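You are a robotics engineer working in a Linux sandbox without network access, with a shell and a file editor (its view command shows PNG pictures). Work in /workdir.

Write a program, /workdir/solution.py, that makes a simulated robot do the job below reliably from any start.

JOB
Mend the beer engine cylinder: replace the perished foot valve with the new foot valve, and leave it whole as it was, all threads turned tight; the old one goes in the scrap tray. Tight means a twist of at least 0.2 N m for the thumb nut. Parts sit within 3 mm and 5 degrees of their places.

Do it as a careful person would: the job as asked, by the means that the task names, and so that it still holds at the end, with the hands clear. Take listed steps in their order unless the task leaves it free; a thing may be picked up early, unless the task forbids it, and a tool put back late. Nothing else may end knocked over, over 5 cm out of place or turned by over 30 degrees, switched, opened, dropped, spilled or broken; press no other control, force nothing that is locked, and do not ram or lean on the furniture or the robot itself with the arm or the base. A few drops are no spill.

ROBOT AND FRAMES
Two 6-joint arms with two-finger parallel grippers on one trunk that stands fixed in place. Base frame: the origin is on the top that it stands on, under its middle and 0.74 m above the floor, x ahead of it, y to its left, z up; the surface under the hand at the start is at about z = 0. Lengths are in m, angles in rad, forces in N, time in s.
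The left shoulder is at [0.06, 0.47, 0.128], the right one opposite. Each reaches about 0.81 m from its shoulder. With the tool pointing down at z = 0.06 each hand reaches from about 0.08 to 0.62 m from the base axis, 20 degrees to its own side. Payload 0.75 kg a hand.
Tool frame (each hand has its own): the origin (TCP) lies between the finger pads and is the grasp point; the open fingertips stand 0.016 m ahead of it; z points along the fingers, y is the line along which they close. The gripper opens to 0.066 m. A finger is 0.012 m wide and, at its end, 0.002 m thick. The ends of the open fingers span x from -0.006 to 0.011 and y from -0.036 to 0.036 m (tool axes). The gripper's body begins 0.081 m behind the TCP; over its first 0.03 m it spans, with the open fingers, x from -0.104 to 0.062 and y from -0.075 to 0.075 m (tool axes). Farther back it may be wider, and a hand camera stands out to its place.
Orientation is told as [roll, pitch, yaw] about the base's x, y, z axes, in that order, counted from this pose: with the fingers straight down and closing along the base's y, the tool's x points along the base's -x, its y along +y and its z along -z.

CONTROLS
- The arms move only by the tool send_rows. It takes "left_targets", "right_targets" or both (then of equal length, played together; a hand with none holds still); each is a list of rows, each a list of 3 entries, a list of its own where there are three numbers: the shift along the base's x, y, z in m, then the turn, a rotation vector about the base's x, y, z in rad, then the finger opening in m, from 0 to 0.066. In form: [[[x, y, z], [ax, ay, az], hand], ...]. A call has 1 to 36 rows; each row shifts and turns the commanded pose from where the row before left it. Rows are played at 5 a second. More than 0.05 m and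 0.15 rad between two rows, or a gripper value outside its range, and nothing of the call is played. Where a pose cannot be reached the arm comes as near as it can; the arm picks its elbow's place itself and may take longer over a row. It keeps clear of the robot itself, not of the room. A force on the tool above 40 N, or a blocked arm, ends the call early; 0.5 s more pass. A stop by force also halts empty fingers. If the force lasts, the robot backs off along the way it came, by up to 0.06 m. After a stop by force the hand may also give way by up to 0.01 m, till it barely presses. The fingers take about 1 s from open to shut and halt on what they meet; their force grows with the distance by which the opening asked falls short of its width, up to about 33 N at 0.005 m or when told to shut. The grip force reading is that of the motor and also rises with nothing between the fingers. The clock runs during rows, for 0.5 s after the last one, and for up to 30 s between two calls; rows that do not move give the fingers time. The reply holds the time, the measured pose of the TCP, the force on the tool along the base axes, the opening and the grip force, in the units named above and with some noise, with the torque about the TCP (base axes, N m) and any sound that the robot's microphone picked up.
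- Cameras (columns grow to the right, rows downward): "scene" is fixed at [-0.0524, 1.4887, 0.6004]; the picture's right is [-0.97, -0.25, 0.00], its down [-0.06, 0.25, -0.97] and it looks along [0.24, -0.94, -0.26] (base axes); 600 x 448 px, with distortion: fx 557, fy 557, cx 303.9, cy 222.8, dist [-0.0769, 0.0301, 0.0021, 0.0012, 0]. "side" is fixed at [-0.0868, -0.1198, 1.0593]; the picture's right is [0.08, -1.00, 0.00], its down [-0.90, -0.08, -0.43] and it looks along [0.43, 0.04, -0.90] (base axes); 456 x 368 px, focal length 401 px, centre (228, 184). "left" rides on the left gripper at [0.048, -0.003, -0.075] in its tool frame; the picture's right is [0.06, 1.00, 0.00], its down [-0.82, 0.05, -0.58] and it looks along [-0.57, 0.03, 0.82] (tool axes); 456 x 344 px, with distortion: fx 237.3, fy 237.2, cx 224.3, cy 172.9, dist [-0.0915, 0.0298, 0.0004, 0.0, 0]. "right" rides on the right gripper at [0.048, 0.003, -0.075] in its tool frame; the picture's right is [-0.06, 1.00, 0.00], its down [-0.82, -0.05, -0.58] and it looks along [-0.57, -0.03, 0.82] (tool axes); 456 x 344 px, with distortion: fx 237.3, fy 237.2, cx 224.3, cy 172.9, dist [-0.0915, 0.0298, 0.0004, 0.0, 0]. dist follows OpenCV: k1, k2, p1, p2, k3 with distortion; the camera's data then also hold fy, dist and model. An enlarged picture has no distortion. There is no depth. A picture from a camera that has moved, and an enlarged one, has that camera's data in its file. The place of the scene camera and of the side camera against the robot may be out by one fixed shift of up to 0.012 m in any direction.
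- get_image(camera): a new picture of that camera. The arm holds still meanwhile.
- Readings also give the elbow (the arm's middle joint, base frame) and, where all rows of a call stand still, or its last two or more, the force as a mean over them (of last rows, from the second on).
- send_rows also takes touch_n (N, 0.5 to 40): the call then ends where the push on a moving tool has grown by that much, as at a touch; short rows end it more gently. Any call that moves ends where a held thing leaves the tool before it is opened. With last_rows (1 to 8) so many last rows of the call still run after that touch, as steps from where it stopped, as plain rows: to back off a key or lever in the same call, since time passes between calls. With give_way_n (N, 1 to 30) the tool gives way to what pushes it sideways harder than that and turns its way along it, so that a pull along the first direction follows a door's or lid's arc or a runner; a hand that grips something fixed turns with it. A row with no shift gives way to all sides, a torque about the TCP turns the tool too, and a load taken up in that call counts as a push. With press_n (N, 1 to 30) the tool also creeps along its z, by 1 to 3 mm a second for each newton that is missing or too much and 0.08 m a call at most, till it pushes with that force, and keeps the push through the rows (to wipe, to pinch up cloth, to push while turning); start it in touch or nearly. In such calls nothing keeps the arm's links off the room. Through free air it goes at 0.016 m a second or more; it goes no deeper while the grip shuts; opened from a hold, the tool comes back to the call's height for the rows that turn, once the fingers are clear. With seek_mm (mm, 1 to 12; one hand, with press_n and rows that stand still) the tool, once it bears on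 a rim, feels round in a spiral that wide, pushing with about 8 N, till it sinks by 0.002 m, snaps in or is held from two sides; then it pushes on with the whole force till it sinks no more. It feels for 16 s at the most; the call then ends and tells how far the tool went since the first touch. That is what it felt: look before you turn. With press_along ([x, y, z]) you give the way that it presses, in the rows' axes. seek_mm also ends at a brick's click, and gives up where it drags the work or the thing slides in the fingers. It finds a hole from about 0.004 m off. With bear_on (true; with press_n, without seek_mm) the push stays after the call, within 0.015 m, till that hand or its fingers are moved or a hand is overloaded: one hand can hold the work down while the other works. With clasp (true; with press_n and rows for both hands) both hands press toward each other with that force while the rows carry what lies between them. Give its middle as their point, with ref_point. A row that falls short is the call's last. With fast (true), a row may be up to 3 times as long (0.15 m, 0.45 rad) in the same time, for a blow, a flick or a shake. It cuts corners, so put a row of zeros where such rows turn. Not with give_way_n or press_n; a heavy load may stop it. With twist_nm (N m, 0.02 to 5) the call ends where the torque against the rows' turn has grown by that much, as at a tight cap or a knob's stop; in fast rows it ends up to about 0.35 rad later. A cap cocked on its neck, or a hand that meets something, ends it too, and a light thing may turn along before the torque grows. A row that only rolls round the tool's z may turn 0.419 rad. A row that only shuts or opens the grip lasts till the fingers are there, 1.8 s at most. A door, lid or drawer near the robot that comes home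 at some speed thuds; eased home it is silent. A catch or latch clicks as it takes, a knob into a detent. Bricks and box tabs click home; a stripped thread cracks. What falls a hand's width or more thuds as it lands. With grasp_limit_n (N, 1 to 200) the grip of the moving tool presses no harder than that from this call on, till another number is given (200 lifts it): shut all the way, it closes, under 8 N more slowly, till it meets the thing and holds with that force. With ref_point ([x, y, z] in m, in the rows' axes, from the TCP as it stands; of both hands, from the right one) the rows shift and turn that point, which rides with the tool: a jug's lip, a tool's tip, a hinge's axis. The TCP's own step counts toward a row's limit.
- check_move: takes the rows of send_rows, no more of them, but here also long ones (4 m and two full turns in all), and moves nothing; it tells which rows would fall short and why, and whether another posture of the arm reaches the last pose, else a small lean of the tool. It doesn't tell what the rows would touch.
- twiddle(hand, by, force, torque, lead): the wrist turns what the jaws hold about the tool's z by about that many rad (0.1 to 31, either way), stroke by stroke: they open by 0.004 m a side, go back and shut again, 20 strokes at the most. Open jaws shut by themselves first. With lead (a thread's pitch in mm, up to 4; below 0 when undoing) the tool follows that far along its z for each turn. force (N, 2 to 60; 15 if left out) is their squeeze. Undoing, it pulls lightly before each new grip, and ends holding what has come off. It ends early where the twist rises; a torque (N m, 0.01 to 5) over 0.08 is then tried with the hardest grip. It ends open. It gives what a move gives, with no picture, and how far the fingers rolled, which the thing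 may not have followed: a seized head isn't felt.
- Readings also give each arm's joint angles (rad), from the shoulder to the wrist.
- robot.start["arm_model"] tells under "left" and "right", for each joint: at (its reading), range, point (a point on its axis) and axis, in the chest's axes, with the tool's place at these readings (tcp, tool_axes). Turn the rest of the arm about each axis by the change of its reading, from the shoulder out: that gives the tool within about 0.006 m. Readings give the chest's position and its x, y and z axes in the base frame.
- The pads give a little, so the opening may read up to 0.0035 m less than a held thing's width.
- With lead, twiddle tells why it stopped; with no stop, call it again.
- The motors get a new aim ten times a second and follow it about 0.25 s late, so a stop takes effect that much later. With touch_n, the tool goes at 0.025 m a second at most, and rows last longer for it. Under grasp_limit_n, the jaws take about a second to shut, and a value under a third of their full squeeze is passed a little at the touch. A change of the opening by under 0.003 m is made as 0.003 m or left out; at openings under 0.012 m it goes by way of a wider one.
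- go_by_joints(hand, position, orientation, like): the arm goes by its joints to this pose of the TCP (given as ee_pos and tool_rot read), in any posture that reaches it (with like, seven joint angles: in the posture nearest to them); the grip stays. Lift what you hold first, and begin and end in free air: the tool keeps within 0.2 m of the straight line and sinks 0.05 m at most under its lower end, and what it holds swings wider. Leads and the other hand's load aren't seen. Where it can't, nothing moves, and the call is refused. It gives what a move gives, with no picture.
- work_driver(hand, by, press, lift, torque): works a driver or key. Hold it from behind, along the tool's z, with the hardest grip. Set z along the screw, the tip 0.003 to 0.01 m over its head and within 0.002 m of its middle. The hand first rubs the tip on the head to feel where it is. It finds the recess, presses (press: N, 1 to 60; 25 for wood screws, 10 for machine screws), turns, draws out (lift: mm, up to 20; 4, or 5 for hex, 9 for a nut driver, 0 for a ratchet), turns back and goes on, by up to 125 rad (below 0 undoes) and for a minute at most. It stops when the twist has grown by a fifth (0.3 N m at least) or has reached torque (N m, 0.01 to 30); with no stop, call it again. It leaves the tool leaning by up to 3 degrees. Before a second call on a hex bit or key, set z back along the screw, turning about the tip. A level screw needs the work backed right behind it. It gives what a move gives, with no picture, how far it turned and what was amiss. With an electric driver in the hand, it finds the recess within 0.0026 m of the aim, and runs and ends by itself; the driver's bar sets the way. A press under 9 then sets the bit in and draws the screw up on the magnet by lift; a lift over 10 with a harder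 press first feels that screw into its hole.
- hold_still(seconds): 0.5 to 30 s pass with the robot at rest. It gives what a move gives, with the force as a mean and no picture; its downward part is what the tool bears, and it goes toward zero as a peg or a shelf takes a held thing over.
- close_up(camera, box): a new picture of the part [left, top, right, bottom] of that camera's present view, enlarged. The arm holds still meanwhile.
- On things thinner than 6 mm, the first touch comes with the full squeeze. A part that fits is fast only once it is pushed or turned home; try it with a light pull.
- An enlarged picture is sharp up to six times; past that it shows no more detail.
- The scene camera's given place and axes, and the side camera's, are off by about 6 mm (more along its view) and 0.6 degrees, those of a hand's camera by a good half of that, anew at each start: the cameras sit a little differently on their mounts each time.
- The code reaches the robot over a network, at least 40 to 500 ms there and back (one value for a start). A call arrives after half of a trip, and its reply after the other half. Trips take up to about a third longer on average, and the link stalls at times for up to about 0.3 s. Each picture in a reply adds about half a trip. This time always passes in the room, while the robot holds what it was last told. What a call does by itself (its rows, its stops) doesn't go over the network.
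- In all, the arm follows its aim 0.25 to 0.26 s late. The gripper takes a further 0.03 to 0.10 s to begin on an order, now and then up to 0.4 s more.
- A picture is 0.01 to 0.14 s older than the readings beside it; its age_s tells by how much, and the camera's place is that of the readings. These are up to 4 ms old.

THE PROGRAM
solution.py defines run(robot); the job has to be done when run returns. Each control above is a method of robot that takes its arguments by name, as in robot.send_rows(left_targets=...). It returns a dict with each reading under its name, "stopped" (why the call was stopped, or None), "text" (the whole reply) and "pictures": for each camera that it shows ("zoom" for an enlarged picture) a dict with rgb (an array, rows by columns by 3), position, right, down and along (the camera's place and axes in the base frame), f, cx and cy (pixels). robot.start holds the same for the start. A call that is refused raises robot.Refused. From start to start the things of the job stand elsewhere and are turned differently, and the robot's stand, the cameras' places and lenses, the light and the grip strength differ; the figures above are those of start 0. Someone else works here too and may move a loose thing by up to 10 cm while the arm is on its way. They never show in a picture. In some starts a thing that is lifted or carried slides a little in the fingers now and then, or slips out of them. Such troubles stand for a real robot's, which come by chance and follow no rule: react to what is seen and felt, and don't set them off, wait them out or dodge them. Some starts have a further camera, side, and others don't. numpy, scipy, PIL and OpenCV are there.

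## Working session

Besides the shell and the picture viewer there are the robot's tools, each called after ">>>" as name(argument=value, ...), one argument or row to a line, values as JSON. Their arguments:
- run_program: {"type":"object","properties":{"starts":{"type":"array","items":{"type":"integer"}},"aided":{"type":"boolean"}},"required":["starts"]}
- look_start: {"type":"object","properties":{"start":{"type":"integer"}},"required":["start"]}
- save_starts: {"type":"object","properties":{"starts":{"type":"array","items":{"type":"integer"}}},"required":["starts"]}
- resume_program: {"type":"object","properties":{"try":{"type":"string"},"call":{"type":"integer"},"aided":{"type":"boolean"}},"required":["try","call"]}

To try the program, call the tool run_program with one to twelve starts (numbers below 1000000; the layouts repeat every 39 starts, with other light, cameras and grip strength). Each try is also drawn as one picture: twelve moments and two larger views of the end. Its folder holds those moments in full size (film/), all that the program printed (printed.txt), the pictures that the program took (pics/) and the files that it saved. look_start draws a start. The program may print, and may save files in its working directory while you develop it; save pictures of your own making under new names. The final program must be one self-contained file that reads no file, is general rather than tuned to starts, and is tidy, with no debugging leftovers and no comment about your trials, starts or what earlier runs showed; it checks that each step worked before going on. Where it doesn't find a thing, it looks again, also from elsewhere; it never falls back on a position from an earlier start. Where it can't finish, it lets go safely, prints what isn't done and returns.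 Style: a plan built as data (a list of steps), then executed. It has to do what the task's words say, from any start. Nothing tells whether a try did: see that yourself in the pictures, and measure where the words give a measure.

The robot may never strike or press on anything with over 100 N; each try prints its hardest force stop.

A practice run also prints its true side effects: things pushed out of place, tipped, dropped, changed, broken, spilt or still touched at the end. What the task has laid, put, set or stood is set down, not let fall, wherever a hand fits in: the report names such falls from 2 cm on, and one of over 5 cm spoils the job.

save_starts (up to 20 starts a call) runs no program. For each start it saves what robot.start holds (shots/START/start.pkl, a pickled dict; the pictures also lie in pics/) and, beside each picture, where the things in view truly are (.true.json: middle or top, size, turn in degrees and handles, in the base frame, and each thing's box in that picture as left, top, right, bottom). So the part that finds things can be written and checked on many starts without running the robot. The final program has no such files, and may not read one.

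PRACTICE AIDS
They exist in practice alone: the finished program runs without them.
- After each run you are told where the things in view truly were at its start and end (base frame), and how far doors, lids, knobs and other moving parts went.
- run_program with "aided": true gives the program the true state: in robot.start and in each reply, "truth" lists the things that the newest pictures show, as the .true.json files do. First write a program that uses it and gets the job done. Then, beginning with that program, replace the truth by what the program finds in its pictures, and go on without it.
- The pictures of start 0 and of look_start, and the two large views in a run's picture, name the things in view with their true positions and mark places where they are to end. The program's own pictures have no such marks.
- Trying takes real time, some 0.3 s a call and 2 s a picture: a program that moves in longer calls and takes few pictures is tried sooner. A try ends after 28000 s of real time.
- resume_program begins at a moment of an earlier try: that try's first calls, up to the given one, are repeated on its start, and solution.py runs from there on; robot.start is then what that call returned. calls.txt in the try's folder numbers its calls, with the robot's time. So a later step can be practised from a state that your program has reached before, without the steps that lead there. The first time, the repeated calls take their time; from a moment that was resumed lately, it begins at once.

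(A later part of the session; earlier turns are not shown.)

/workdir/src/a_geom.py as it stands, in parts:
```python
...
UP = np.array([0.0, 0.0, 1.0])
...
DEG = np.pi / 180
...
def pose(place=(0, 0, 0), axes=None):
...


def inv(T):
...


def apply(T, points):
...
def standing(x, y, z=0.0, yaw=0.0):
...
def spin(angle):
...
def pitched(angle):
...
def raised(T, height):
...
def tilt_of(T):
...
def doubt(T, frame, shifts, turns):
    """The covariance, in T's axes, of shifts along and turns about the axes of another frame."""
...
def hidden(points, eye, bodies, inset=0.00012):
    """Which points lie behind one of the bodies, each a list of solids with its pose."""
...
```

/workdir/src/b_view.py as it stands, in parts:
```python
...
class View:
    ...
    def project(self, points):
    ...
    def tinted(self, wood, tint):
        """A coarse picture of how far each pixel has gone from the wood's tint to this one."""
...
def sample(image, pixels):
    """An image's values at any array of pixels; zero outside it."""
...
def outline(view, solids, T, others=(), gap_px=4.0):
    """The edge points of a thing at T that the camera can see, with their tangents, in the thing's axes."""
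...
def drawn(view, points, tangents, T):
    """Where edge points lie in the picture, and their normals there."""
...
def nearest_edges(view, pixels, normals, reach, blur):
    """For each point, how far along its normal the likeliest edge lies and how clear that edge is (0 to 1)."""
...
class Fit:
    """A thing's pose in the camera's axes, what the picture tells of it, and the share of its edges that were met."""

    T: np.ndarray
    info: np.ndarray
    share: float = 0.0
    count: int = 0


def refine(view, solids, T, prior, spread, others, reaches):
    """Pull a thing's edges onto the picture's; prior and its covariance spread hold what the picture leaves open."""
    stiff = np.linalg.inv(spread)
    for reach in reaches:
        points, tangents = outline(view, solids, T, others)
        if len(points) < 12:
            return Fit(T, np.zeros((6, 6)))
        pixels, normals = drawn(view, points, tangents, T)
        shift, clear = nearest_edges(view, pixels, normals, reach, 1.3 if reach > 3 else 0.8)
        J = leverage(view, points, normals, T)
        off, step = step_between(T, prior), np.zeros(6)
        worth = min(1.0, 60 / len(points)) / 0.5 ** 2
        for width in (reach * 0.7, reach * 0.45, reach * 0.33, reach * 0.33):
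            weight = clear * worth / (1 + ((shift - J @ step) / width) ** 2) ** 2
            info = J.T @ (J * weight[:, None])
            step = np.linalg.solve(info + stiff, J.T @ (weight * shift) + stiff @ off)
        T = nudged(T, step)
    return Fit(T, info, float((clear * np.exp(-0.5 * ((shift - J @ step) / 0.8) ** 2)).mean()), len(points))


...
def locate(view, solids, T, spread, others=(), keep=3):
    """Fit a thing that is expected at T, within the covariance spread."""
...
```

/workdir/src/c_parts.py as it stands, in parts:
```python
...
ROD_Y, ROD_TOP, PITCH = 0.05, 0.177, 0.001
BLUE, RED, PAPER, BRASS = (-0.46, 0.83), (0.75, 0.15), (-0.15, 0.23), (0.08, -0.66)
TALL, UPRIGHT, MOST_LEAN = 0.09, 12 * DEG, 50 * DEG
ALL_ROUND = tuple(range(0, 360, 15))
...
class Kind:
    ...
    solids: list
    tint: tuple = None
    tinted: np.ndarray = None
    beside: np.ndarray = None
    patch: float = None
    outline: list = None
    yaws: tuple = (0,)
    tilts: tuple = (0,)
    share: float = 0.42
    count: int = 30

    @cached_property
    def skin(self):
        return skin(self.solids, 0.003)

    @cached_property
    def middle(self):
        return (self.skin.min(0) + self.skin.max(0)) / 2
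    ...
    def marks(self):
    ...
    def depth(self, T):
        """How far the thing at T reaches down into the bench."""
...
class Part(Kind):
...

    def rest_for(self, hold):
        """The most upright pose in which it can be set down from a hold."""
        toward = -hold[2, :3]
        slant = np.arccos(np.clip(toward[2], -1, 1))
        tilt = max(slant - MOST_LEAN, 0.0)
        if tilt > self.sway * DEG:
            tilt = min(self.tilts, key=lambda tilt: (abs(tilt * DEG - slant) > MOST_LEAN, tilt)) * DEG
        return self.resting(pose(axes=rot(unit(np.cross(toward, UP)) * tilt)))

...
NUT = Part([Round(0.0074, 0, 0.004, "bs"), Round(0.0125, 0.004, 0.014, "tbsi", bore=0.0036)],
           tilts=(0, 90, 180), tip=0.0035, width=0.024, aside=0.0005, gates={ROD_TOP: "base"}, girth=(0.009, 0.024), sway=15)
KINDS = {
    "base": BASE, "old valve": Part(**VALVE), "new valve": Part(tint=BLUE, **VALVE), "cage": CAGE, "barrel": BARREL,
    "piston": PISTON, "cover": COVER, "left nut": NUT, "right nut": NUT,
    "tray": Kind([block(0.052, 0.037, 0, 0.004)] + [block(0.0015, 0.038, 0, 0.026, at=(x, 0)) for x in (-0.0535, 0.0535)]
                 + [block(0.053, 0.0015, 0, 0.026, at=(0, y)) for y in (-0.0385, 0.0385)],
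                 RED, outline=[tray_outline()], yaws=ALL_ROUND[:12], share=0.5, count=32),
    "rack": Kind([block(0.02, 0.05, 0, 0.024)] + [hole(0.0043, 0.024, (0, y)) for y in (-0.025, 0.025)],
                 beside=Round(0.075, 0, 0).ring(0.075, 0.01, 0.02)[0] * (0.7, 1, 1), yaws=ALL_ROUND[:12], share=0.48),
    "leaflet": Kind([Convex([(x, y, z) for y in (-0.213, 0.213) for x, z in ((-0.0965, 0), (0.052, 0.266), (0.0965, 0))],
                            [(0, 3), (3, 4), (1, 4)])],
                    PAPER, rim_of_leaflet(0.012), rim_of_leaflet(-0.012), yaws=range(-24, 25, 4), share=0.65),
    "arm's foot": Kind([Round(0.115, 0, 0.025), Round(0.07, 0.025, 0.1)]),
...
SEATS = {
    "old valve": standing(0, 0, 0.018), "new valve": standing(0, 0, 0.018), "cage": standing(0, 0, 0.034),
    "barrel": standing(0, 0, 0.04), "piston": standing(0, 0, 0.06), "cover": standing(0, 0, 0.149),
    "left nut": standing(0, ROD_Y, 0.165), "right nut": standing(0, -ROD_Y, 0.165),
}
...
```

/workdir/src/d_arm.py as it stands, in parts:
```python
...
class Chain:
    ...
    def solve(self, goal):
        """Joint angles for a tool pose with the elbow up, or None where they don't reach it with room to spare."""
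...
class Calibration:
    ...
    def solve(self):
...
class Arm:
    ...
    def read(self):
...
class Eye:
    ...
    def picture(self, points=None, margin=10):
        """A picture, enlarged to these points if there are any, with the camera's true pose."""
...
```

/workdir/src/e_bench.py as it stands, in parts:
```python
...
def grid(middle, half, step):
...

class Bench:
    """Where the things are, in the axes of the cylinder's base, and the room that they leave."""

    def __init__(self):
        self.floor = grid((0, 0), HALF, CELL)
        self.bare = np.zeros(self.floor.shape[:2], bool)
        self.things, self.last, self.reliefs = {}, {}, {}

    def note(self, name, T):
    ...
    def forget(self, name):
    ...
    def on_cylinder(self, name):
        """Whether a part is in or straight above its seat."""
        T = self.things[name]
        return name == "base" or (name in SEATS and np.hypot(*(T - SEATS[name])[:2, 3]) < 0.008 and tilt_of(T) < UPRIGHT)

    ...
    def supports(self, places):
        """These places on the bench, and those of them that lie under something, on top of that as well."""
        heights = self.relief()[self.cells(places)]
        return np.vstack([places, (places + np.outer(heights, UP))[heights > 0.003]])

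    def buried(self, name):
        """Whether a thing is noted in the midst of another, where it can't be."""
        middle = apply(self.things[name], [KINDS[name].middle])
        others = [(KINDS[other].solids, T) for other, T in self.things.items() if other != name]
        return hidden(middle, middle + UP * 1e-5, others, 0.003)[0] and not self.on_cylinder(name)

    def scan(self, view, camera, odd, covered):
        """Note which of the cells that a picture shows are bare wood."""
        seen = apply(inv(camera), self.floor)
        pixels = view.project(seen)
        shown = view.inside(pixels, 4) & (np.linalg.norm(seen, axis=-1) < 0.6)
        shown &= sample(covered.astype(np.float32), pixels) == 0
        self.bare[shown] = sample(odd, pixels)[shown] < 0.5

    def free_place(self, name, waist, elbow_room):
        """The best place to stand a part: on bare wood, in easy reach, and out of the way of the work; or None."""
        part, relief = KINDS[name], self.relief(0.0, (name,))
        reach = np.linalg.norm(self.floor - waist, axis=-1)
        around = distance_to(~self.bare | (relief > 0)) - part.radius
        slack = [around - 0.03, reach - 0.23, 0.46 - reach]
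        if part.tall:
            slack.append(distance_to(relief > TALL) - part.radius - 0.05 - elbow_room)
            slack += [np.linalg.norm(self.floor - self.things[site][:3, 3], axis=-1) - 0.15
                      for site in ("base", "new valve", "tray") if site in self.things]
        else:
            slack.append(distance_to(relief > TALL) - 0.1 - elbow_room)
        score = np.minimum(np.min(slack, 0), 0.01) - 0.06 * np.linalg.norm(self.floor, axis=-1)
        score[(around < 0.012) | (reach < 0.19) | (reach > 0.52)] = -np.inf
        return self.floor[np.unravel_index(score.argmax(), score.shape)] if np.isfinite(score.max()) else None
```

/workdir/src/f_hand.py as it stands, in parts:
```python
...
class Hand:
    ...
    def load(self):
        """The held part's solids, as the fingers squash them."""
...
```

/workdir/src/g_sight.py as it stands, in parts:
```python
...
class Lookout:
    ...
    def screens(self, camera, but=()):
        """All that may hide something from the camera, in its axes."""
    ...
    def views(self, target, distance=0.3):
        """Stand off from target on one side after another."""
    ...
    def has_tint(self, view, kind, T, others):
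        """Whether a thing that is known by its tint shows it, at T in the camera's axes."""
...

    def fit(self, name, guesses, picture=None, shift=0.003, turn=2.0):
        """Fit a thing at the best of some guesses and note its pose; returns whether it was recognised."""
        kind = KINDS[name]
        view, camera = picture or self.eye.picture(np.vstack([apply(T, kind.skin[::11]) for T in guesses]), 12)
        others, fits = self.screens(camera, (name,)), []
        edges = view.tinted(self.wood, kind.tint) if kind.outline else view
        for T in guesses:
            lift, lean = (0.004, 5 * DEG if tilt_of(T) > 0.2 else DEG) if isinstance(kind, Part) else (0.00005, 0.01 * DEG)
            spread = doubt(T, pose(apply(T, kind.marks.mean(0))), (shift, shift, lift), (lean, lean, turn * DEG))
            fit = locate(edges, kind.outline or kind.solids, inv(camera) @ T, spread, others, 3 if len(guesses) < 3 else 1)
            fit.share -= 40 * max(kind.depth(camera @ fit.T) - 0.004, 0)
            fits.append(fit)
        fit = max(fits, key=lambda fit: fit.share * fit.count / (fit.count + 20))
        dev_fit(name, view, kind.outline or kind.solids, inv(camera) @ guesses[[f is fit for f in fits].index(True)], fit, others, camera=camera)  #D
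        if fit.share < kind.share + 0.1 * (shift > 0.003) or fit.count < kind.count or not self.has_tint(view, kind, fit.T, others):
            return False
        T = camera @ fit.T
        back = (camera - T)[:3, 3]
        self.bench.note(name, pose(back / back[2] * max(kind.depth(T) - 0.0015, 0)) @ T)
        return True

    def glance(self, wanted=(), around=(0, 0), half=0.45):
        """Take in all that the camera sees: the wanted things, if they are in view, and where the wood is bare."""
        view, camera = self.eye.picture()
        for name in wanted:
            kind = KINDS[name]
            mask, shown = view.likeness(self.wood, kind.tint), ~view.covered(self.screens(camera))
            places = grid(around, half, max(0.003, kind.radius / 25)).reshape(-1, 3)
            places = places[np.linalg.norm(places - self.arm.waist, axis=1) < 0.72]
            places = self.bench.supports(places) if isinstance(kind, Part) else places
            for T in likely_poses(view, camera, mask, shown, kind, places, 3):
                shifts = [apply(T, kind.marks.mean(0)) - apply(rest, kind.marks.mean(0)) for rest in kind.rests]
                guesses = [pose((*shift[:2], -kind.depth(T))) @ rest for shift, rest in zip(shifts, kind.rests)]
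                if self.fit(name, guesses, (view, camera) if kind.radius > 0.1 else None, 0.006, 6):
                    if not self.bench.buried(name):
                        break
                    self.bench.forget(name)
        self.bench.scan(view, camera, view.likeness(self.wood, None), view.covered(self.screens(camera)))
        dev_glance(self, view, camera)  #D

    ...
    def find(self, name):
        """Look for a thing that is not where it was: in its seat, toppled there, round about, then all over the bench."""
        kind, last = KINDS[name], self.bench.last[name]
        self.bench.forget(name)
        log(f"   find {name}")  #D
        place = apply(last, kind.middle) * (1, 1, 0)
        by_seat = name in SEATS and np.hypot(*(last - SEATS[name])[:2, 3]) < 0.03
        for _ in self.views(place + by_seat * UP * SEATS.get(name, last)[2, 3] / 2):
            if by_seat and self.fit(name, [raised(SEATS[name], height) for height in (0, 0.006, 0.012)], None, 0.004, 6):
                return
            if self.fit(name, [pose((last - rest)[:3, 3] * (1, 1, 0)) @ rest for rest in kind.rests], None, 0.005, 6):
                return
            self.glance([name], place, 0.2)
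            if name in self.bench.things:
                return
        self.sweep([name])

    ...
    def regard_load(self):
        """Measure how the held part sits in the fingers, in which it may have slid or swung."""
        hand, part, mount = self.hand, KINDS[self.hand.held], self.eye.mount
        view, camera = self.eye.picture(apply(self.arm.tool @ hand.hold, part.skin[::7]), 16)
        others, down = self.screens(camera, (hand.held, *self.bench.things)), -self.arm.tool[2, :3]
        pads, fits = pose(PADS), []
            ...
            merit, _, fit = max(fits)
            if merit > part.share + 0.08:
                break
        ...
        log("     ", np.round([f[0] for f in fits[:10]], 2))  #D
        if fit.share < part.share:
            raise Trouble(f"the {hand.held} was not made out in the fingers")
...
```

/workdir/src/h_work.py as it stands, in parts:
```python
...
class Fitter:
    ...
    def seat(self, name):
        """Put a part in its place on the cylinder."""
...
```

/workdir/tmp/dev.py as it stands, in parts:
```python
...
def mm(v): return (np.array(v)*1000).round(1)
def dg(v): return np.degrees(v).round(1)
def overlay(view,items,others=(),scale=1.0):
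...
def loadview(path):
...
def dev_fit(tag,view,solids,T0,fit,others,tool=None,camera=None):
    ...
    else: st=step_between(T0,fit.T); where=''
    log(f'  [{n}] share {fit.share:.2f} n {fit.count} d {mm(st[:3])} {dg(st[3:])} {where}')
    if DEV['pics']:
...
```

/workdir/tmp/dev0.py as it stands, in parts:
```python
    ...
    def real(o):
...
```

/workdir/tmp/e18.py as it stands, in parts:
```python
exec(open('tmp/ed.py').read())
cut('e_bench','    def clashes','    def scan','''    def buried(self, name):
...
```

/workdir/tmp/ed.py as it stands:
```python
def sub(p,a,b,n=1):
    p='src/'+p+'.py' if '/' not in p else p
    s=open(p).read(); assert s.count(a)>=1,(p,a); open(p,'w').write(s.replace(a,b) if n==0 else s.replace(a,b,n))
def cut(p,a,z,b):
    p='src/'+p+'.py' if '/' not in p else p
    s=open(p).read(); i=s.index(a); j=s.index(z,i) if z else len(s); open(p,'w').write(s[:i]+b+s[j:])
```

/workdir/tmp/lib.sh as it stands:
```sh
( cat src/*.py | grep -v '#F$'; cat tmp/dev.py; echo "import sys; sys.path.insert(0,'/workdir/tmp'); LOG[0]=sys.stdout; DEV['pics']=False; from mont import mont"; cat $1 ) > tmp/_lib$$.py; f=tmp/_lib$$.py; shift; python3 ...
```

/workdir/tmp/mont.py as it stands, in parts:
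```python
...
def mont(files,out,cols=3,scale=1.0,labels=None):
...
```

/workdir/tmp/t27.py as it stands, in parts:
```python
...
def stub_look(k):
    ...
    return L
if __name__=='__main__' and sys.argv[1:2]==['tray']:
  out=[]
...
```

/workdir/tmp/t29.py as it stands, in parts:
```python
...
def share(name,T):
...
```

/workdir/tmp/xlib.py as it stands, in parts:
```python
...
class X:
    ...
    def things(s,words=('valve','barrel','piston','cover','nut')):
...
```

View /workdir/tmp/m.png

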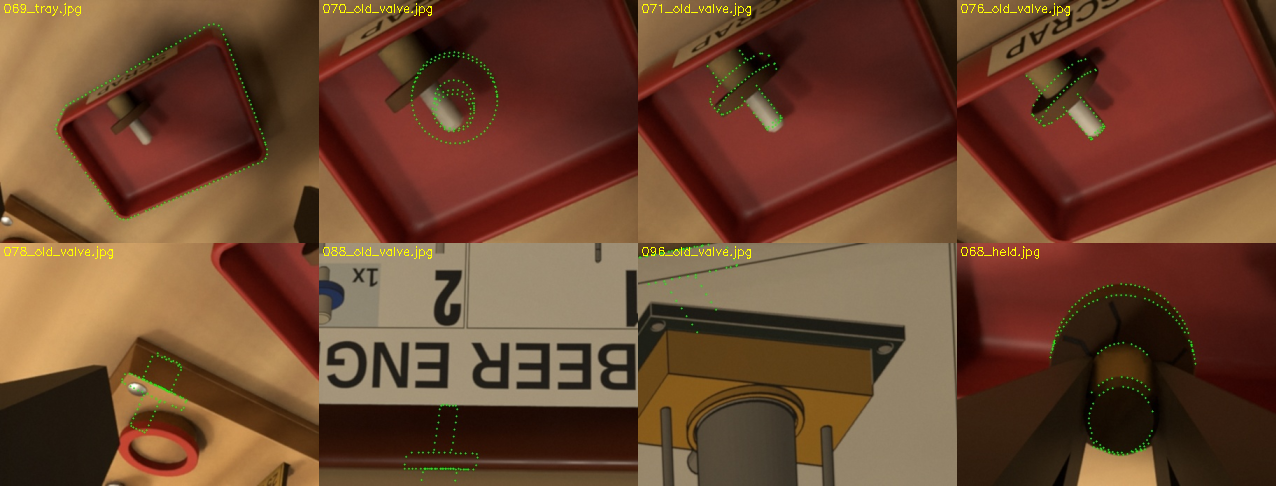

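```bash
cd /workdir && sed -n '/^def drawn/,/^def nearest_edges/p' src/b_view.py && cat > tmp/t32.py <<'EOF'
exec(open('tmp/t27.py').read().split("if __name__")[0])
import scipy.linalg, re
out=[]
for f in sorted(glob.glob('runs/03[23]_*/[0-9]*.pkl')):
    name=f.split('/')[-1][4:-4].replace('_',' ')
    if name not in KINDS or name in('tray',): continue
    v,k=loadview(f); L=stub_look(k); kind=KINDS[name]; T=k['T']
    P,t=outline(v,kind.solids,T,L.screens(k['camera'],(name,)))
    if len(P)<12: continue
    px,n=drawn(v,P,t,T); shift,clear=nearest_edges(v,px,n,1.5,0.8); w=clear*np.exp(-0.5*(shift/0.8)**2)
    a=np.arange(6)*np.pi/6; lobes=(n@np.array([np.cos(a),np.sin(a)]))**6
    least=((w@lobes+0.5*w.mean()*0.03*len(w))/(lobes.sum(0)+0.03*len(w))).min()
    ev=scipy.linalg.eigh((n*w[:,None]).T@n,n.T@n+1e-6*np.eye(2),eigvals_only=True)[0]
    B=k['camera']@T
    out.append((f[5:-4],name,w.mean(),ev,least,len(P),name in k['things'],B[:3,3],tilt_of(B)))
pickle.dump(out,open('tmp/fits.pkl','wb'))
for name in KINDS:
    r=[o for o in out if o[1]==name and o[6] and o[2]>0.42]
    if r: print(name,len(r),'share',np.percentile([o[2] for o in r],[0,5,50]).round(2),'ev',np.percentile([o[3] for o in r],[0,2,5,50]).round(2),'least',np.percentile([o[4] for o in r],[0,2,5,50]).round(2))
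print('search fits')
for o in out:
    if not o[6] and o[2]>0.47 and o[1] not in('leaflet',) and not(o[1]=='new valve' and o[3]>0.5): print(o[0],f'{o[2]:.2f} {o[3]:.2f} {o[4]:.2f}',o[5],mm(o[7]).round(),dg(o[8]).round())
EOF
time sh tmp/lib.sh tmp/t32.py | sed 's/  */ /g; s/\[ /[/g; s/_start/_/'
```

```text
def drawn(view, points, tangents, T):
    """Where edge points lie in the picture, and their normals there."""
    pixels = view.project(apply(T, points))
    along = unit(view.project(apply(T, points + 1e-4 * tangents)) - pixels)
    return pixels, along[:, ::-1] * (1, -1)


def leverage(view, points, normals, T):
    """Pixels that each edge point moves along its normal for a small step of the thing."""
    moves = np.array([np.broadcast_to(e, points.shape) for e in np.eye(3)] + [np.cross(e, points) for e in np.eye(3)])
    change = view.project(apply(T, points + 1e-5 * moves)) - view.project(apply(T, points))
    return (change * normals).sum(-1).T / 1e-5


def nearest_edges(view, pixels, normals, reach, blur):
old valve 30 share [0.56 0.59 0.72] ev [0.03 0.05 0.3 0.71] least [0.06 0.08 0.29 0.66]
new valve 22 share [0.59 0.59 0.68] ev [0.53 0.54 0.56 0.64] least [0.49 0.5 0.51 0.6 ]
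cage 43 share [0.52 0.55 0.61] ev [0.47 0.5 0.51 0.57] least [0.42 0.44 0.45 0.52]
barrel 45 share [0.51 0.55 0.62] ev [0.46 0.46 0.48 0.56] least [0.39 0.43 0.44 0.52]
piston 48 share [0.62 0.68 0.75] ev [0.51 0.57 0.59 0.68] least [0.43 0.43 0.49 0.61]
cover 56 share [0.73 0.78 0.83] ev [0.7 0.71 0.73 0.8 ] least [0.65 0.67 0.67 0.73]
left nut 95 share [0.49 0.55 0.6 ] ev [0.45 0.51 0.52 0.59] least [0.42 0.46 0.48 0.55]
right nut 97 share [0.49 0.5 0.55] ev [0.43 0.45 0.46 0.52] least [0.39 0.41 0.42 0.48]
search fits
032_10/056_cage 0.72 0.71 0.67 529 [-74. 56. 0.] 0.0
032_10/106_old_valve 0.65 0.60 0.55 136 [103. -211. 19.] 102.0
032_10/144_right_nut 0.70 0.67 0.62 161 [-72. -51. 9.] 179.0
032_10/146_rack 0.49 0.34 0.30 128 [-0. 57. 0.] 0.0
032_10/147_rack 0.57 0.49 0.43 88 [11. 57. 0.] 0.0
032_10/152_rack 0.56 0.45 0.38 87 [11. 57. 0.] 0.0
032_10/153_rack 0.52 0.40 0.34 128 [0. 57. 0.] 0.0
032_10/156_rack 0.59 0.46 0.39 86 [11. 57. -0.] 0.0
032_12/032_cover 0.74 0.67 0.62 327 [17. 142. 1.] 1.0
032_12/054_old_valve 0.50 0.12 0.13 182 [109. 187. 2.] 56.0
032_12/058_old_valve 0.48 0.23 0.23 105 [54. 89. 2.] 59.0
032_12/059_old_valve 0.51 0.29 0.28 158 [150. 117. 7.] 83.0
032_12/060_old_valve 0.49 0.08 0.10 154 [157. 234. 29.] 129.0
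032_12/064_old_valve 0.57 0.41 0.39 58 [52. -14. 28.] 132.0
032_12/066_old_valve 0.61 0.21 0.22 118 [15. 42. 24.] 102.0
032_12/070_old_valve 0.56 0.07 0.10 86 [18. 44. 19.] 106.0
032_12/072_rack 0.60 0.11 0.13 42 [9. -6. -0.] 0.0
032_14/060_old_valve 0.74 0.71 0.67 191 [80. -233. 5.] 57.0
032_15/027_right_nut 0.67 0.64 0.59 178 [0. -50. 170.] 1.0
032_15/031_right_nut 0.63 0.63 0.59 175 [0. -51. 170.] 1.0
032_16/068_cage 0.68 0.63 0.58 499 [-68. -248. 0.] 0.0
032_6/041_left_nut 0.51 0.17 0.18 101 [58. 46. 14.] 101.0
032_6/042_left_nut 0.49 0.25 0.25 115 [56. 75. 20.] 101.0
032_6/045_left_nut 0.58 0.54 0.50 124 [-184. 48. 11.] 179.0
032_8/035_piston 0.54 0.51 0.49 108 [40. 121. -10.] 0.0
032_8/037_piston 0.71 0.65 0.60 119 [34. 128. -0.] 0.0
032_9/056_barrel 0.47 0.14 0.13 129 [-399. -191. 25.] 89.0
032_9/059_rack 0.58 0.34 0.34 135 [-402. -197. -0.] 0.0
033_22/021_left_nut 0.64 0.60 0.56 174 [0. 51. 171.] 2.0
033_22/029_left_nut 0.72 0.53 0.48 23 [21. 57. 18.] 93.0
033_22/035_left_nut 0.60 0.07 0.10 90 [-10. 79. 18.] 98.0
033_22/040_rack 0.72 0.19 0.21 40 [20. 12. -0.] 0.0
033_22/043_rack 0.92 0.92 0.61 31 [18. 10. -0.] 0.0
033_25/063_old_valve 0.65 0.63 0.56 153 [123. -185. 25.] 121.0
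033_25/096_left_nut 0.73 0.67 0.62 123 [163. -90. -2.] 1.0
033_29/078_old_valve 0.54 0.04 0.06 150 [3. -332. 34.] 139.0
033_29/083_old_valve 0.48 0.14 0.15 189 [72. -332. 32.] 130.0
033_29/084_old_valve 0.48 0.13 0.14 189 [71. -331. 33.] 130.0
033_29/085_old_valve 0.49 0.07 0.09 218 [2. -331. 33.] 131.0
033_29/088_old_valve 0.53 0.04 0.06 117 [353. 115. 268.] 4.0
033_29/094_old_valve 0.52 0.09 0.11 106 [432. 265. 13.] 90.0
033_29/096_old_valve 0.64 0.02 0.06 88 [231. -40. 13.] 105.0
033_29/111_old_valve 0.51 0.04 0.06 200 [216. 83. 41.] 127.0
033_29/115_old_valve 0.56 0.05 0.07 104 [357. 41. 267.] 3.0
033_29/124_old_valve 0.56 0.05 0.07 123 [360. 167. 267.] 4.0
real	0m11.004s
user	0m8.846s
sys	0m2.003s
```

```bash
cd /workdir && cat > tmp/e19.py <<'EOF'
exec(open('tmp/ed.py').read())
sub('b_view','''    """A thing's pose in the camera's axes, what the picture tells of it, and the share of its edges that were met."""
''','''    """A thing's pose in the camera's axes and what the picture tells of it.

    Of its count edge points this share met an edge, and of those that run in the worst direction the least share.
    """
''')
sub('b_view','''    share: float = 0.0
    count: int = 0
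''','''    share: float = 0.0
    least: float = 0.0
    count: int = 0
''')
sub('b_view','''    return Fit(T, info, float((clear * np.exp(-0.5 * ((shift - J @ step) / 0.8) ** 2)).mean()), len(points))
''','''    met = clear * np.exp(-0.5 * ((shift - J @ step) / 0.8) ** 2)
    shares = np.linalg.eigvals(np.linalg.solve(normals.T @ normals + 0.1 * np.eye(2), (normals.T * met) @ normals))
    return Fit(T, info, met.mean(), shares.real.min(), len(points))
''')
cut('g_sight','    def fit(self','    def glance','''    def fit(self, name, guesses, picture=None, shift=0.003, turn=2.0):
        """Fit a thing at the best of some guesses and note its pose; returns whether it was recognised."""
        kind, searching = KINDS[name], len(guesses) > 1
        view, camera = picture or self.eye.picture(np.vstack([apply(T, kind.skin[::11]) for T in guesses]), 12)
        others = self.screens(camera, (name,))
        edges = view.tinted(self.wood, kind.tint) if kind.outline else view

        def near(T):
            lift, lean = (0.004, 5 * DEG if tilt_of(T) > 0.2 else DEG) if isinstance(kind, Part) else (0.00005, 0.01 * DEG)
            spread = doubt(T, pose(apply(T, kind.marks.mean(0))), (shift, shift, lift), (lean, lean, turn * DEG))
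            return locate(edges, kind.outline or kind.solids, inv(camera) @ T, spread, others, 1 if searching else 3)

        def merit(fit):
            T = camera @ fit.T
            if fit.count < kind.count * (1 + searching) or self.bench.buried(name, T):
                return 0.0
            return fit.least - 40 * max(kind.depth(T) - 0.004, 0)

        fits = [near(T) for T in guesses]
        for keep in (5, 2) if searching else (1,):
            fits = sorted(fits, key=merit)[-keep:]
            fits += [near(camera @ fit.T) for fit in fits if merit(fit) < kind.share + 0.1]
        fit = max(fits, key=lambda fit: merit(fit) * fit.count / (fit.count + 20))
        dev_fit(name, view, kind.outline or kind.solids, inv(camera) @ guesses[0], fit, others, camera=camera)  #D
        if merit(fit) < kind.share + 0.1 * searching or not self.has_tint(view, kind, fit.T, others):
            return False
        T = camera @ fit.T
        back = (camera - T)[:3, 3]
        self.bench.note(name, pose(back / back[2] * max(kind.depth(T) - 0.0015, 0)) @ T)
        return True

''')
sub('g_sight','''None, 0.006, 6):
                    if not self.bench.buried(name):
                        break
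                    self.bench.forget(name)
''','''None, 0.006, 6):
                    break
''')
cut('e_bench','    def buried','    def scan','''    def buried(self, name, T):
        """Whether a thing at T would be in the midst of another, elsewhere than at its seat."""
        middle = apply(T, [KINDS[name].middle])
        others = [(KINDS[other].solids, place) for other, place in self.things.items() if other != name]
        return not by_seat(name, T) and hidden(middle, middle + UP * 1e-5, others, 0.003)[0]

''')
sub('e_bench','''        return name == "base" or (name in SEATS and np.hypot(*(T - SEATS[name])[:2, 3]) < 0.008 and tilt_of(T) < UPRIGHT)''','''        return name == "base" or (by_seat(name, T) and tilt_of(T) < UPRIGHT)''')
sub('e_bench','''class Bench:''','''def by_seat(name, T, within=0.008):
    return name in SEATS and np.hypot(*(T - SEATS[name])[:2, 3]) < within


class Bench:''')
sub('e_bench','[heights > 0.003]])','[(heights > 0.003) & (heights < ROD_TOP)]])')
sub('c_parts','''    share: float = 0.42
    count: int = 30''','''    share: float = 0.34
    count: int = 35''')
sub('tmp/dev.py',"share {fit.share:.2f} n","share {fit.share:.2f}/{fit.least:.2f} n")
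EOF
python3 tmp/e19.py && cat > tmp/t33.py <<'EOF'
exec(open('tmp/t27.py').read().split("if __name__")[0])
import time
out=[]
def dev_fit(tag,view,solids,T0,fit,others,tool=None,camera=None): out.append((fit,camera@fit.T))
for name in sys.argv[1:]:
  for run in sorted(glob.glob('runs/03[23]_*')):
    line=[]; t=time.time()
    for f in sorted(glob.glob(run+f'/*_{name}.pkl'))[:7]:
        v,k=loadview(f); L=stub_look(k); T=k['camera']@k['T0']; kind=KINDS[name]
        if name in k['things']: ok=L.fit(name,[T],(v,k['camera']))
        else:
            shifts = [apply(T, kind.marks.mean(0)) - apply(rest, kind.marks.mean(0)) for rest in kind.rests]
            ok=L.fit(name,[pose((*s[:2],0))@r for s,r in zip(shifts,kind.rests)],(v,k['camera']),0.006,6)
        fit,P=out[-1]; n=f.split('/')[-1][:3]
        line.append(f"{n}:{fit.share:.2f}/{fit.least:.2f}/{fit.count}"+(f"({P[0,3]*1e3:.0f},{P[1,3]*1e3:.0f})" if fit.share>0.4 and name not in k['things'] else '')+('*' if ok else ''))
    print(run[5:].replace('start',''),' '.join(line).replace('0.','.'))
EOF
sh tmp/lib.sh tmp/t33.py tray leaflet
```

```text
032_10 007:.27/.22/37 058:.24/.08/70 059:.28/.21/67 060:.33/.17/64 061:.16/.11/61 062:.22/.10/68 064:.41/.32/65(166,494)
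032_12 007:.14/.11/44 050:.87/.83/67* 068:.88/.83/69* 074:.87/.83/69* 076:.90/.86/69*
032_14 007:.24/.09/54 009:.17/.08/24 010:.20/.12/25 011:.22/.14/35 053:.84/.78/66* 056:.82/.73/46* 058:.86/.80/70*
032_15 007:.00/.00/0 008:.27/.09/16 009:.00/.00/0 013:.97/.95/36(113,-144) 060:.70/.60/72* 063:.77/.67/48* 065:.70/.67/71*
032_16 007:.15/.11/41 008:.32/.20/46 009:.37/.18/35 012:.70/.64/73(72,-253)* 053:.79/.65/65* 056:.86/.74/42* 058:.81/.71/65*
032_6 008:.23/.16/22 009:.29/.17/44 010:.25/.12/41 013:.21/.13/24 014:.32/.23/31 015:.31/.27/33 017:.58/.55/74(32,-201)
032_8 007:.70/.65/51(114,58) 049:.71/.70/71* 052:.75/.68/54* 054:.71/.70/71* 121:.70/.66/72*
032_9 007:.19/.05/16 008:.00/.00/0 009:.04/.00/25 011:.10/.04/39
033_17 007:.00/.00/0 008:.24/.10/42 011:.12/.04/38 050:.78/.66/69* 053:.84/.77/42* 055:.77/.64/68* 108:.75/.61/69*
033_20 007:.00/.00/0 008:.00/.00/0 009:.00/.00/0 011:.51/.30/41(90,-161) 059:.69/.54/69* 062:.61/.42/47 064:.72/.58/69*
033_22 007:.27/.14/49 008:.22/.18/31 009:.22/.20/49 012:.20/.12/53
033_25 007:.00/.00/0 008:.00/.00/0 009:.31/.26/49 011:.11/.02/53 056:.81/.68/68* 059:.84/.72/41* 061:.83/.71/67*
033_26 007:.13/.06/45 046:.70/.63/69* 049:.63/.51/53* 051:.69/.60/66* 109:.71/.61/69*
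033_27 011:.00/.00/13 012:.00/.00/0 013:.04/.00/22 017:.83/.76/32(118,-178) 018:.83/.77/32(118,-178) 019:.83/.77/32(118,-178) 021:.49/.32/53(85,-176)
033_28 008:.27/.14/25 009:.86/.81/28(143,-77) 010:.19/.07/20 013:.18/.11/24 014:.25/.20/29 050:.80/.66/65* 053:.88/.80/44*
033_29 007:.31/.10/39 008:.29/.14/42 009:.27/.21/45 012:.24/.21/33 013:.42/.22/32(111,429) 014:.19/.04/20 016:.40/.33/54(65,-198)
032_10 006:.30/.26/73
032_12 006:.76/.60/83(304,5)
032_14 006:.77/.59/73(317,-9)
032_15 006:.92/.88/89(318,32)*
032_16 006:.78/.62/74(317,-1)
032_6 006:.69/.45/74(327,-3) 007:.82/.70/73(355,-4)
032_8 006:.80/.68/79(307,-4)
032_9 006:.90/.84/117(294,105)*
033_17 006:.87/.77/73(318,-5)*
033_20 006:.94/.93/89(307,38)*
033_22 006:.92/.89/74(329,-12)*
033_25 006:.88/.82/81(303,-3)*
033_26 006:.91/.87/75(320,-10)*
033_27 009:.70/.46/77(302,11) 010:.85/.75/78(312,11)*
033_28 006:.26/.24/79 007:.35/.30/52
033_29 006:.97/.96/79(317,-6)*
```

```bash
cd /workdir && cat > tmp/e20.py <<'EOF'
exec(open('tmp/ed.py').read())
sub('c_parts','count: int = 35','count: int = 70')
sub('c_parts','share=0.5, count=32','share=0.38, count=32')
sub('c_parts',', yaws=ALL_ROUND[:12], share=0.48',', yaws=ALL_ROUND[:12], share=0.38')
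sub('c_parts','share=0.65','share=0.46, count=30')
sub('g_sight','kind.count * (1 + searching)','kind.count')
sub('g_sight','if merit > part.share + 0.08:','if merit > 0.5:')
sub('g_sight','if fit.share < part.share:','if fit.share < 0.38:')
cut('g_sight','''        by_seat = name in SEATS''','''            if self.fit(name, [pose((last - rest)''','''        seated = by_seat(name, last, 0.03)
        for _ in self.views(place + seated * UP * SEATS.get(name, last)[2, 3] / 2):
            if seated and any(self.fit(name, guesses, None, 0.004, 6) for guesses in kind.perches(SEATS[name])):
                return
''')
sub('c_parts','''    def rest_for(self, hold):''','''    def perches(self, seat):
        """Poses in which it may be caught at its seat: the upright ones, then the tilted ones."""
        upright = [raised(seat, height) for height in (0, 0.006, 0.012)]
        return upright, [upright[2] @ spin(yaw * DEG) @ pitched(tilt * DEG) @ spin(-yaw * DEG)
                         for tilt in (12, 30, 50) for yaw in ALL_ROUND[::2]]

    def rest_for(self, hold):''')
EOF
python3 tmp/e20.py; python3 -c "
import pickle,numpy as np
o=pickle.load(open('tmp/fits.pkl','rb'))
for n in set(x[1] for x in o): print(n,sorted(x[5] for x in o if x[1]==n and x[6] and x[3]>0.4)[:4])"
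sh tmp/lib.sh tmp/t33.py tray leaflet | sed -E 's/ [0-9]+:\.[0-3][0-9]\/[^ ]*//g'
cat > tmp/t34.py <<'EOF'
exec(open('tmp/t27.py').read().split("if __name__")[0])
import time
ims=[]
def dev_fit(tag,view,solids,T0,fit,others,tool=None,camera=None):
    P=camera@fit.T; print(f'   {fit.share:.2f}/{fit.least:.2f}',fit.count,mm(P[:3,3]),dg(tilt_of(P))); f=f'/tmp/i{len(ims)}.png'; cv2.imwrite(f,overlay(view,[(solids,fit.T)],others)); ims.append(f)
for f in ('025','031'):
    v,k=loadview(f'runs/033_start22/{f}_left_nut.pkl'); L=stub_look(k); t=time.time()
    print(L.fit('left nut',NUT.perches(SEATS['left nut'])[1],(v,k['camera']),0.004,6),time.time()-t)
for f in ('070','071','076'):
    v,k=loadview(f'runs/033_start29/{f}_old_valve.pkl'); L=stub_look(k); t=time.time(); last=standing(0.045,-0.205,0.004)
    print(L.fit('old valve',[pose((last - rest)[:3, 3] * (1, 1, 0)) @ rest for rest in KINDS['old valve'].rests],(v,k['camera']),0.005,6),time.time()-t)
    print(L.fit('old valve',[pose((0.022,-0.203,0.004)) @ rest for rest in KINDS['old valve'].rests],(v,k['camera']),0.006,6),time.time()-t)
import subprocess; subprocess.run(['python3','tmp/mont.py','tmp/m.png','4','0.7']+ims)
EOF
sh tmp/lib.sh tmp/t34.py
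```

```text
right nut [239, 242, 245, 247]
barrel [205, 210, 213, 230]
cage [616, 617, 618, 630]
left nut [241, 246, 248, 249]
old valve [193, 196, 203, 208]
piston [83, 83, 84, 86]
rack []
cover [263, 267, 269, 271]
new valve [204, 213, 214, 215]
leaflet []
032_10 064:.40/.36/63(181,479)
032_12 007:.88/.81/44(125,72)* 050:.87/.83/67* 068:.88/.83/69* 074:.87/.83/69* 076:.90/.86/69*
032_14 009:.41/.29/32(110,-243) 010:.73/.57/38(80,-229)* 011:.72/.57/37(80,-230)* 053:.84/.78/66* 056:.82/.73/46* 058:.86/.80/70*
032_15 013:.97/.95/36(113,-144)* 060:.70/.60/72* 063:.77/.67/48* 065:.70/.67/71*
032_16 007:.44/.17/32(261,426) 009:.50/.33/37(170,468) 012:.70/.64/73(72,-253)* 053:.79/.65/65* 056:.86/.74/42* 058:.81/.71/65*
032_6 008:.48/.44/36(209,413) 014:.55/.01/32(124,403) 017:.59/.55/74(32,-201)*
032_8 007:.70/.65/51(114,58)* 049:.71/.70/71* 052:.75/.68/54* 054:.71/.70/71* 121:.70/.66/72*
032_9 011:.86/.80/35(89,-144)*
033_17 011:.96/.95/34(78,-153)* 050:.78/.66/69* 053:.84/.77/42* 055:.77/.64/68* 108:.75/.61/69*
033_20 011:.80/.74/39(99,-180)* 059:.69/.54/69* 062:.61/.42/47* 064:.72/.58/69*
033_22 007:.48/.23/59(195,446) 012:.83/.79/52(62,-217)*
033_25 011:.72/.57/55(139,-196)* 056:.81/.68/68* 059:.84/.72/41* 061:.83/.71/67*
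033_26 007:.72/.65/57(118,62)* 046:.70/.63/69* 049:.63/.51/53* 051:.69/.60/66* 109:.71/.61/69*
033_27 017:.82/.76/32(118,-178)* 018:.83/.77/32(118,-178)* 019:.83/.77/32(118,-178)* 021:.81/.77/49(102,-163)*
033_28 009:.86/.81/28(143,-77) 014:.80/.70/35(141,-74)* 050:.80/.66/65* 053:.88/.80/44*
033_29 013:.42/.22/32(111,429) 016:.89/.84/63(45,-205)*
032_10 006:.98/.97/59(328,-71)*
032_12 006:.75/.60/83(304,5)*
032_14 006:.77/.59/73(317,-9)*
032_15 006:.92/.88/89(318,32)*
032_16 006:.78/.62/74(317,-1)*
032_6 006:.69/.45/74(327,-3) 007:.82/.70/73(355,-4)*
032_8 006:.79/.68/79(307,-4)*
032_9 006:.90/.84/117(294,105)*
033_17 006:.87/.77/73(318,-5)*
033_20 006:.94/.93/89(307,38)*
033_22 006:.92/.89/74(329,-12)*
033_25 006:.88/.82/81(303,-3)*
033_26 006:.91/.87/75(320,-10)*
033_27 009:.70/.46/77(302,11) 010:.85/.75/78(312,11)*
033_28 006:.68/.39/62(330,-44) 007:.83/.64/53(356,-49)*
033_29 006:.97/.96/79(317,-6)*
   0.65/0.61 177 [ -0.7  49.8 173.1] 21.7
True 5.102190971374512
   0.62/0.53 178 [ -1.2  49.2 173.1] 22.1
True 4.96402907371521
   0.63/0.56 157 [  38.6 -209.6   14.2] 104.9
True 6.173516273498535
   0.40/0.39 134 [ -15.2 -195.5    9.1] 74.9
False 12.900442361831665
   0.36/0.26 118 [  38.6 -192.6   11.6] 93.4
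False 6.093670845031738
   0.70/0.66 146 [  38.  -209.1   16.3] 105.7
True 12.615200757980347
   0.46/0.32 118 [  37.6 -207.9   20.1] 125.2
False 6.184925079345703
   0.40/0.37 153 [   7.4 -203.     5.5] 65.8
False 12.587559461593628
```

View /workdir/tmp/m.png

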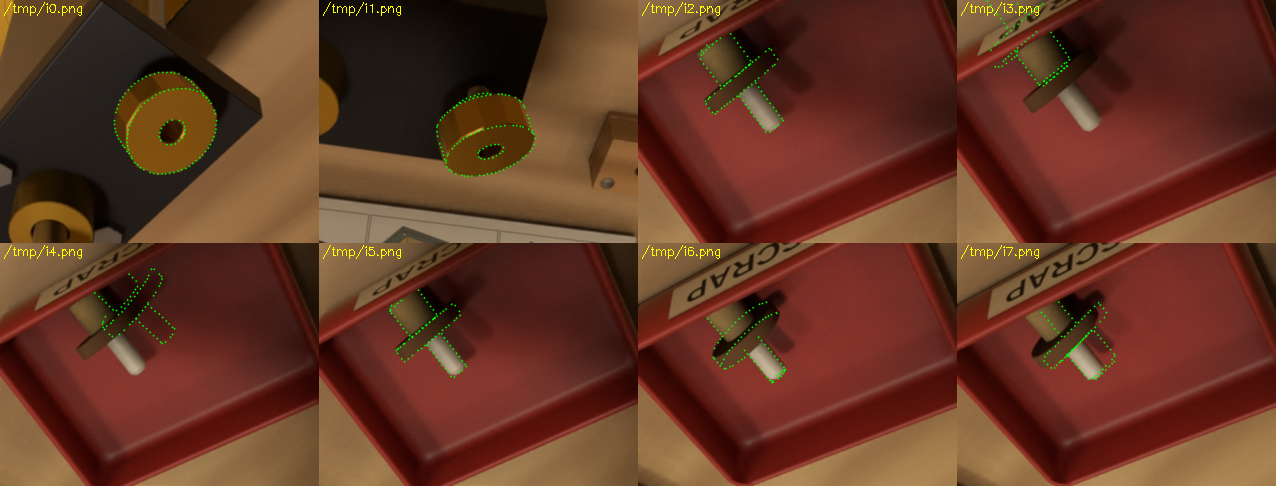

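```bash
cd /workdir && cat > tmp/t35.py <<'EOF'
exec(open('tmp/t27.py').read().split("if __name__")[0])
res={'empty':[],'valve':[]}
for f in sorted(glob.glob('runs/03[123]_*/*_tray.pkl')):
    v,k=loadview(f)
    if 'tray' not in k['things'] or k['held']: continue
    L=stub_look(k); T=k['camera']@k['T']; L.bench.things['tray']=T
    if np.linalg.norm((T-k['things']['tray'])[:3,3])>0.012: continue
    floor=grid((0,0),0.05,0.001).reshape(-1,3); floor=floor[abs(floor[:,1])<0.035]
    P=apply(k['T'],floor+UP*0.004); P=P[~hidden(P,np.zeros(3),L.screens(k['camera']))]
    tint=sample(v.tint,v.project(P)); red=np.median(tint,0)
    lev=(tint-k['wood'])@RED/np.dot(RED,RED)
    inside='old valve' in k['things'] and np.linalg.norm((k['things']['old valve']-T)[:2,3])<0.06 or ('33_start29' in f and f[-12:]>'069')
    res['valve' if inside else 'empty'].append((f[5:-9].replace('_start','_'),[int((lev<x).sum()) for x in (0.2,0.35,0.5)]))
for k,r in res.items():
    print(k,len(r))
    for j in range(3): print('  ',sorted(x[1][j] for x in r))
EOF
sh tmp/lib.sh tmp/t35.py
```

```text
empty 15
   [0, 0, 0, 0, 0, 0, 0, 0, 0, 0, 0, 0, 0, 0, 2418]
   [0, 0, 0, 0, 0, 0, 0, 0, 0, 0, 1, 1, 1, 1, 4345]
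   [8, 9, 10, 11, 11, 11, 18, 22, 33, 51, 66, 82, 84, 93, 5286]
valve 26
   [0, 0, 0, 0, 0, 0, 0, 0, 0, 0, 1, 1, 2, 4, 6, 9, 15, 23, 212, 248, 320, 333, 414, 419, 420, 460]
   [0, 0, 1, 2, 3, 5, 5, 7, 8, 10, 11, 12, 13, 15, 16, 25, 35, 48, 365, 385, 397, 485, 493, 501, 531, 573]
   [15, 31, 42, 58, 59, 75, 88, 89, 102, 110, 121, 127, 149, 152, 163, 249, 345, 430, 495, 513, 602, 621, 626, 644, 822, 1772]
```

```bash
cd /workdir && sed -i "s/L.screens(k\['camera'\]))/L.screens(k['camera'],('old valve',)))/" tmp/t35.py && echo "print([x for x in res['empty'] if x[1][1]>50],[x for x in res['valve'] if x[1][1]<300])" >> tmp/t35.py && sh tmp/lib.sh tmp/t35.py
```

```text
empty 15
   [0, 0, 0, 0, 0, 0, 0, 0, 0, 0, 0, 0, 0, 0, 2418]
   [0, 0, 0, 0, 0, 0, 0, 0, 0, 0, 1, 1, 1, 1, 4345]
   [8, 9, 10, 11, 11, 11, 18, 22, 33, 51, 66, 82, 84, 93, 5286]
valve 26
   [212, 348, 379, 414, 418, 419, 420, 438, 460, 469, 496, 512, 525, 551, 629, 629, 633, 635, 639, 642, 647, 651, 654, 661, 662, 662]
   [457, 472, 485, 493, 501, 531, 551, 566, 573, 621, 637, 654, 681, 681, 699, 711, 712, 713, 716, 717, 718, 720, 720, 723, 730, 731]
   [587, 602, 608, 621, 626, 644, 672, 703, 750, 772, 786, 791, 793, 810, 824, 833, 835, 838, 842, 863, 872, 892, 985, 1068, 1138, 2059]
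[('032_10/058', [2418, 4345, 5286])] []
```

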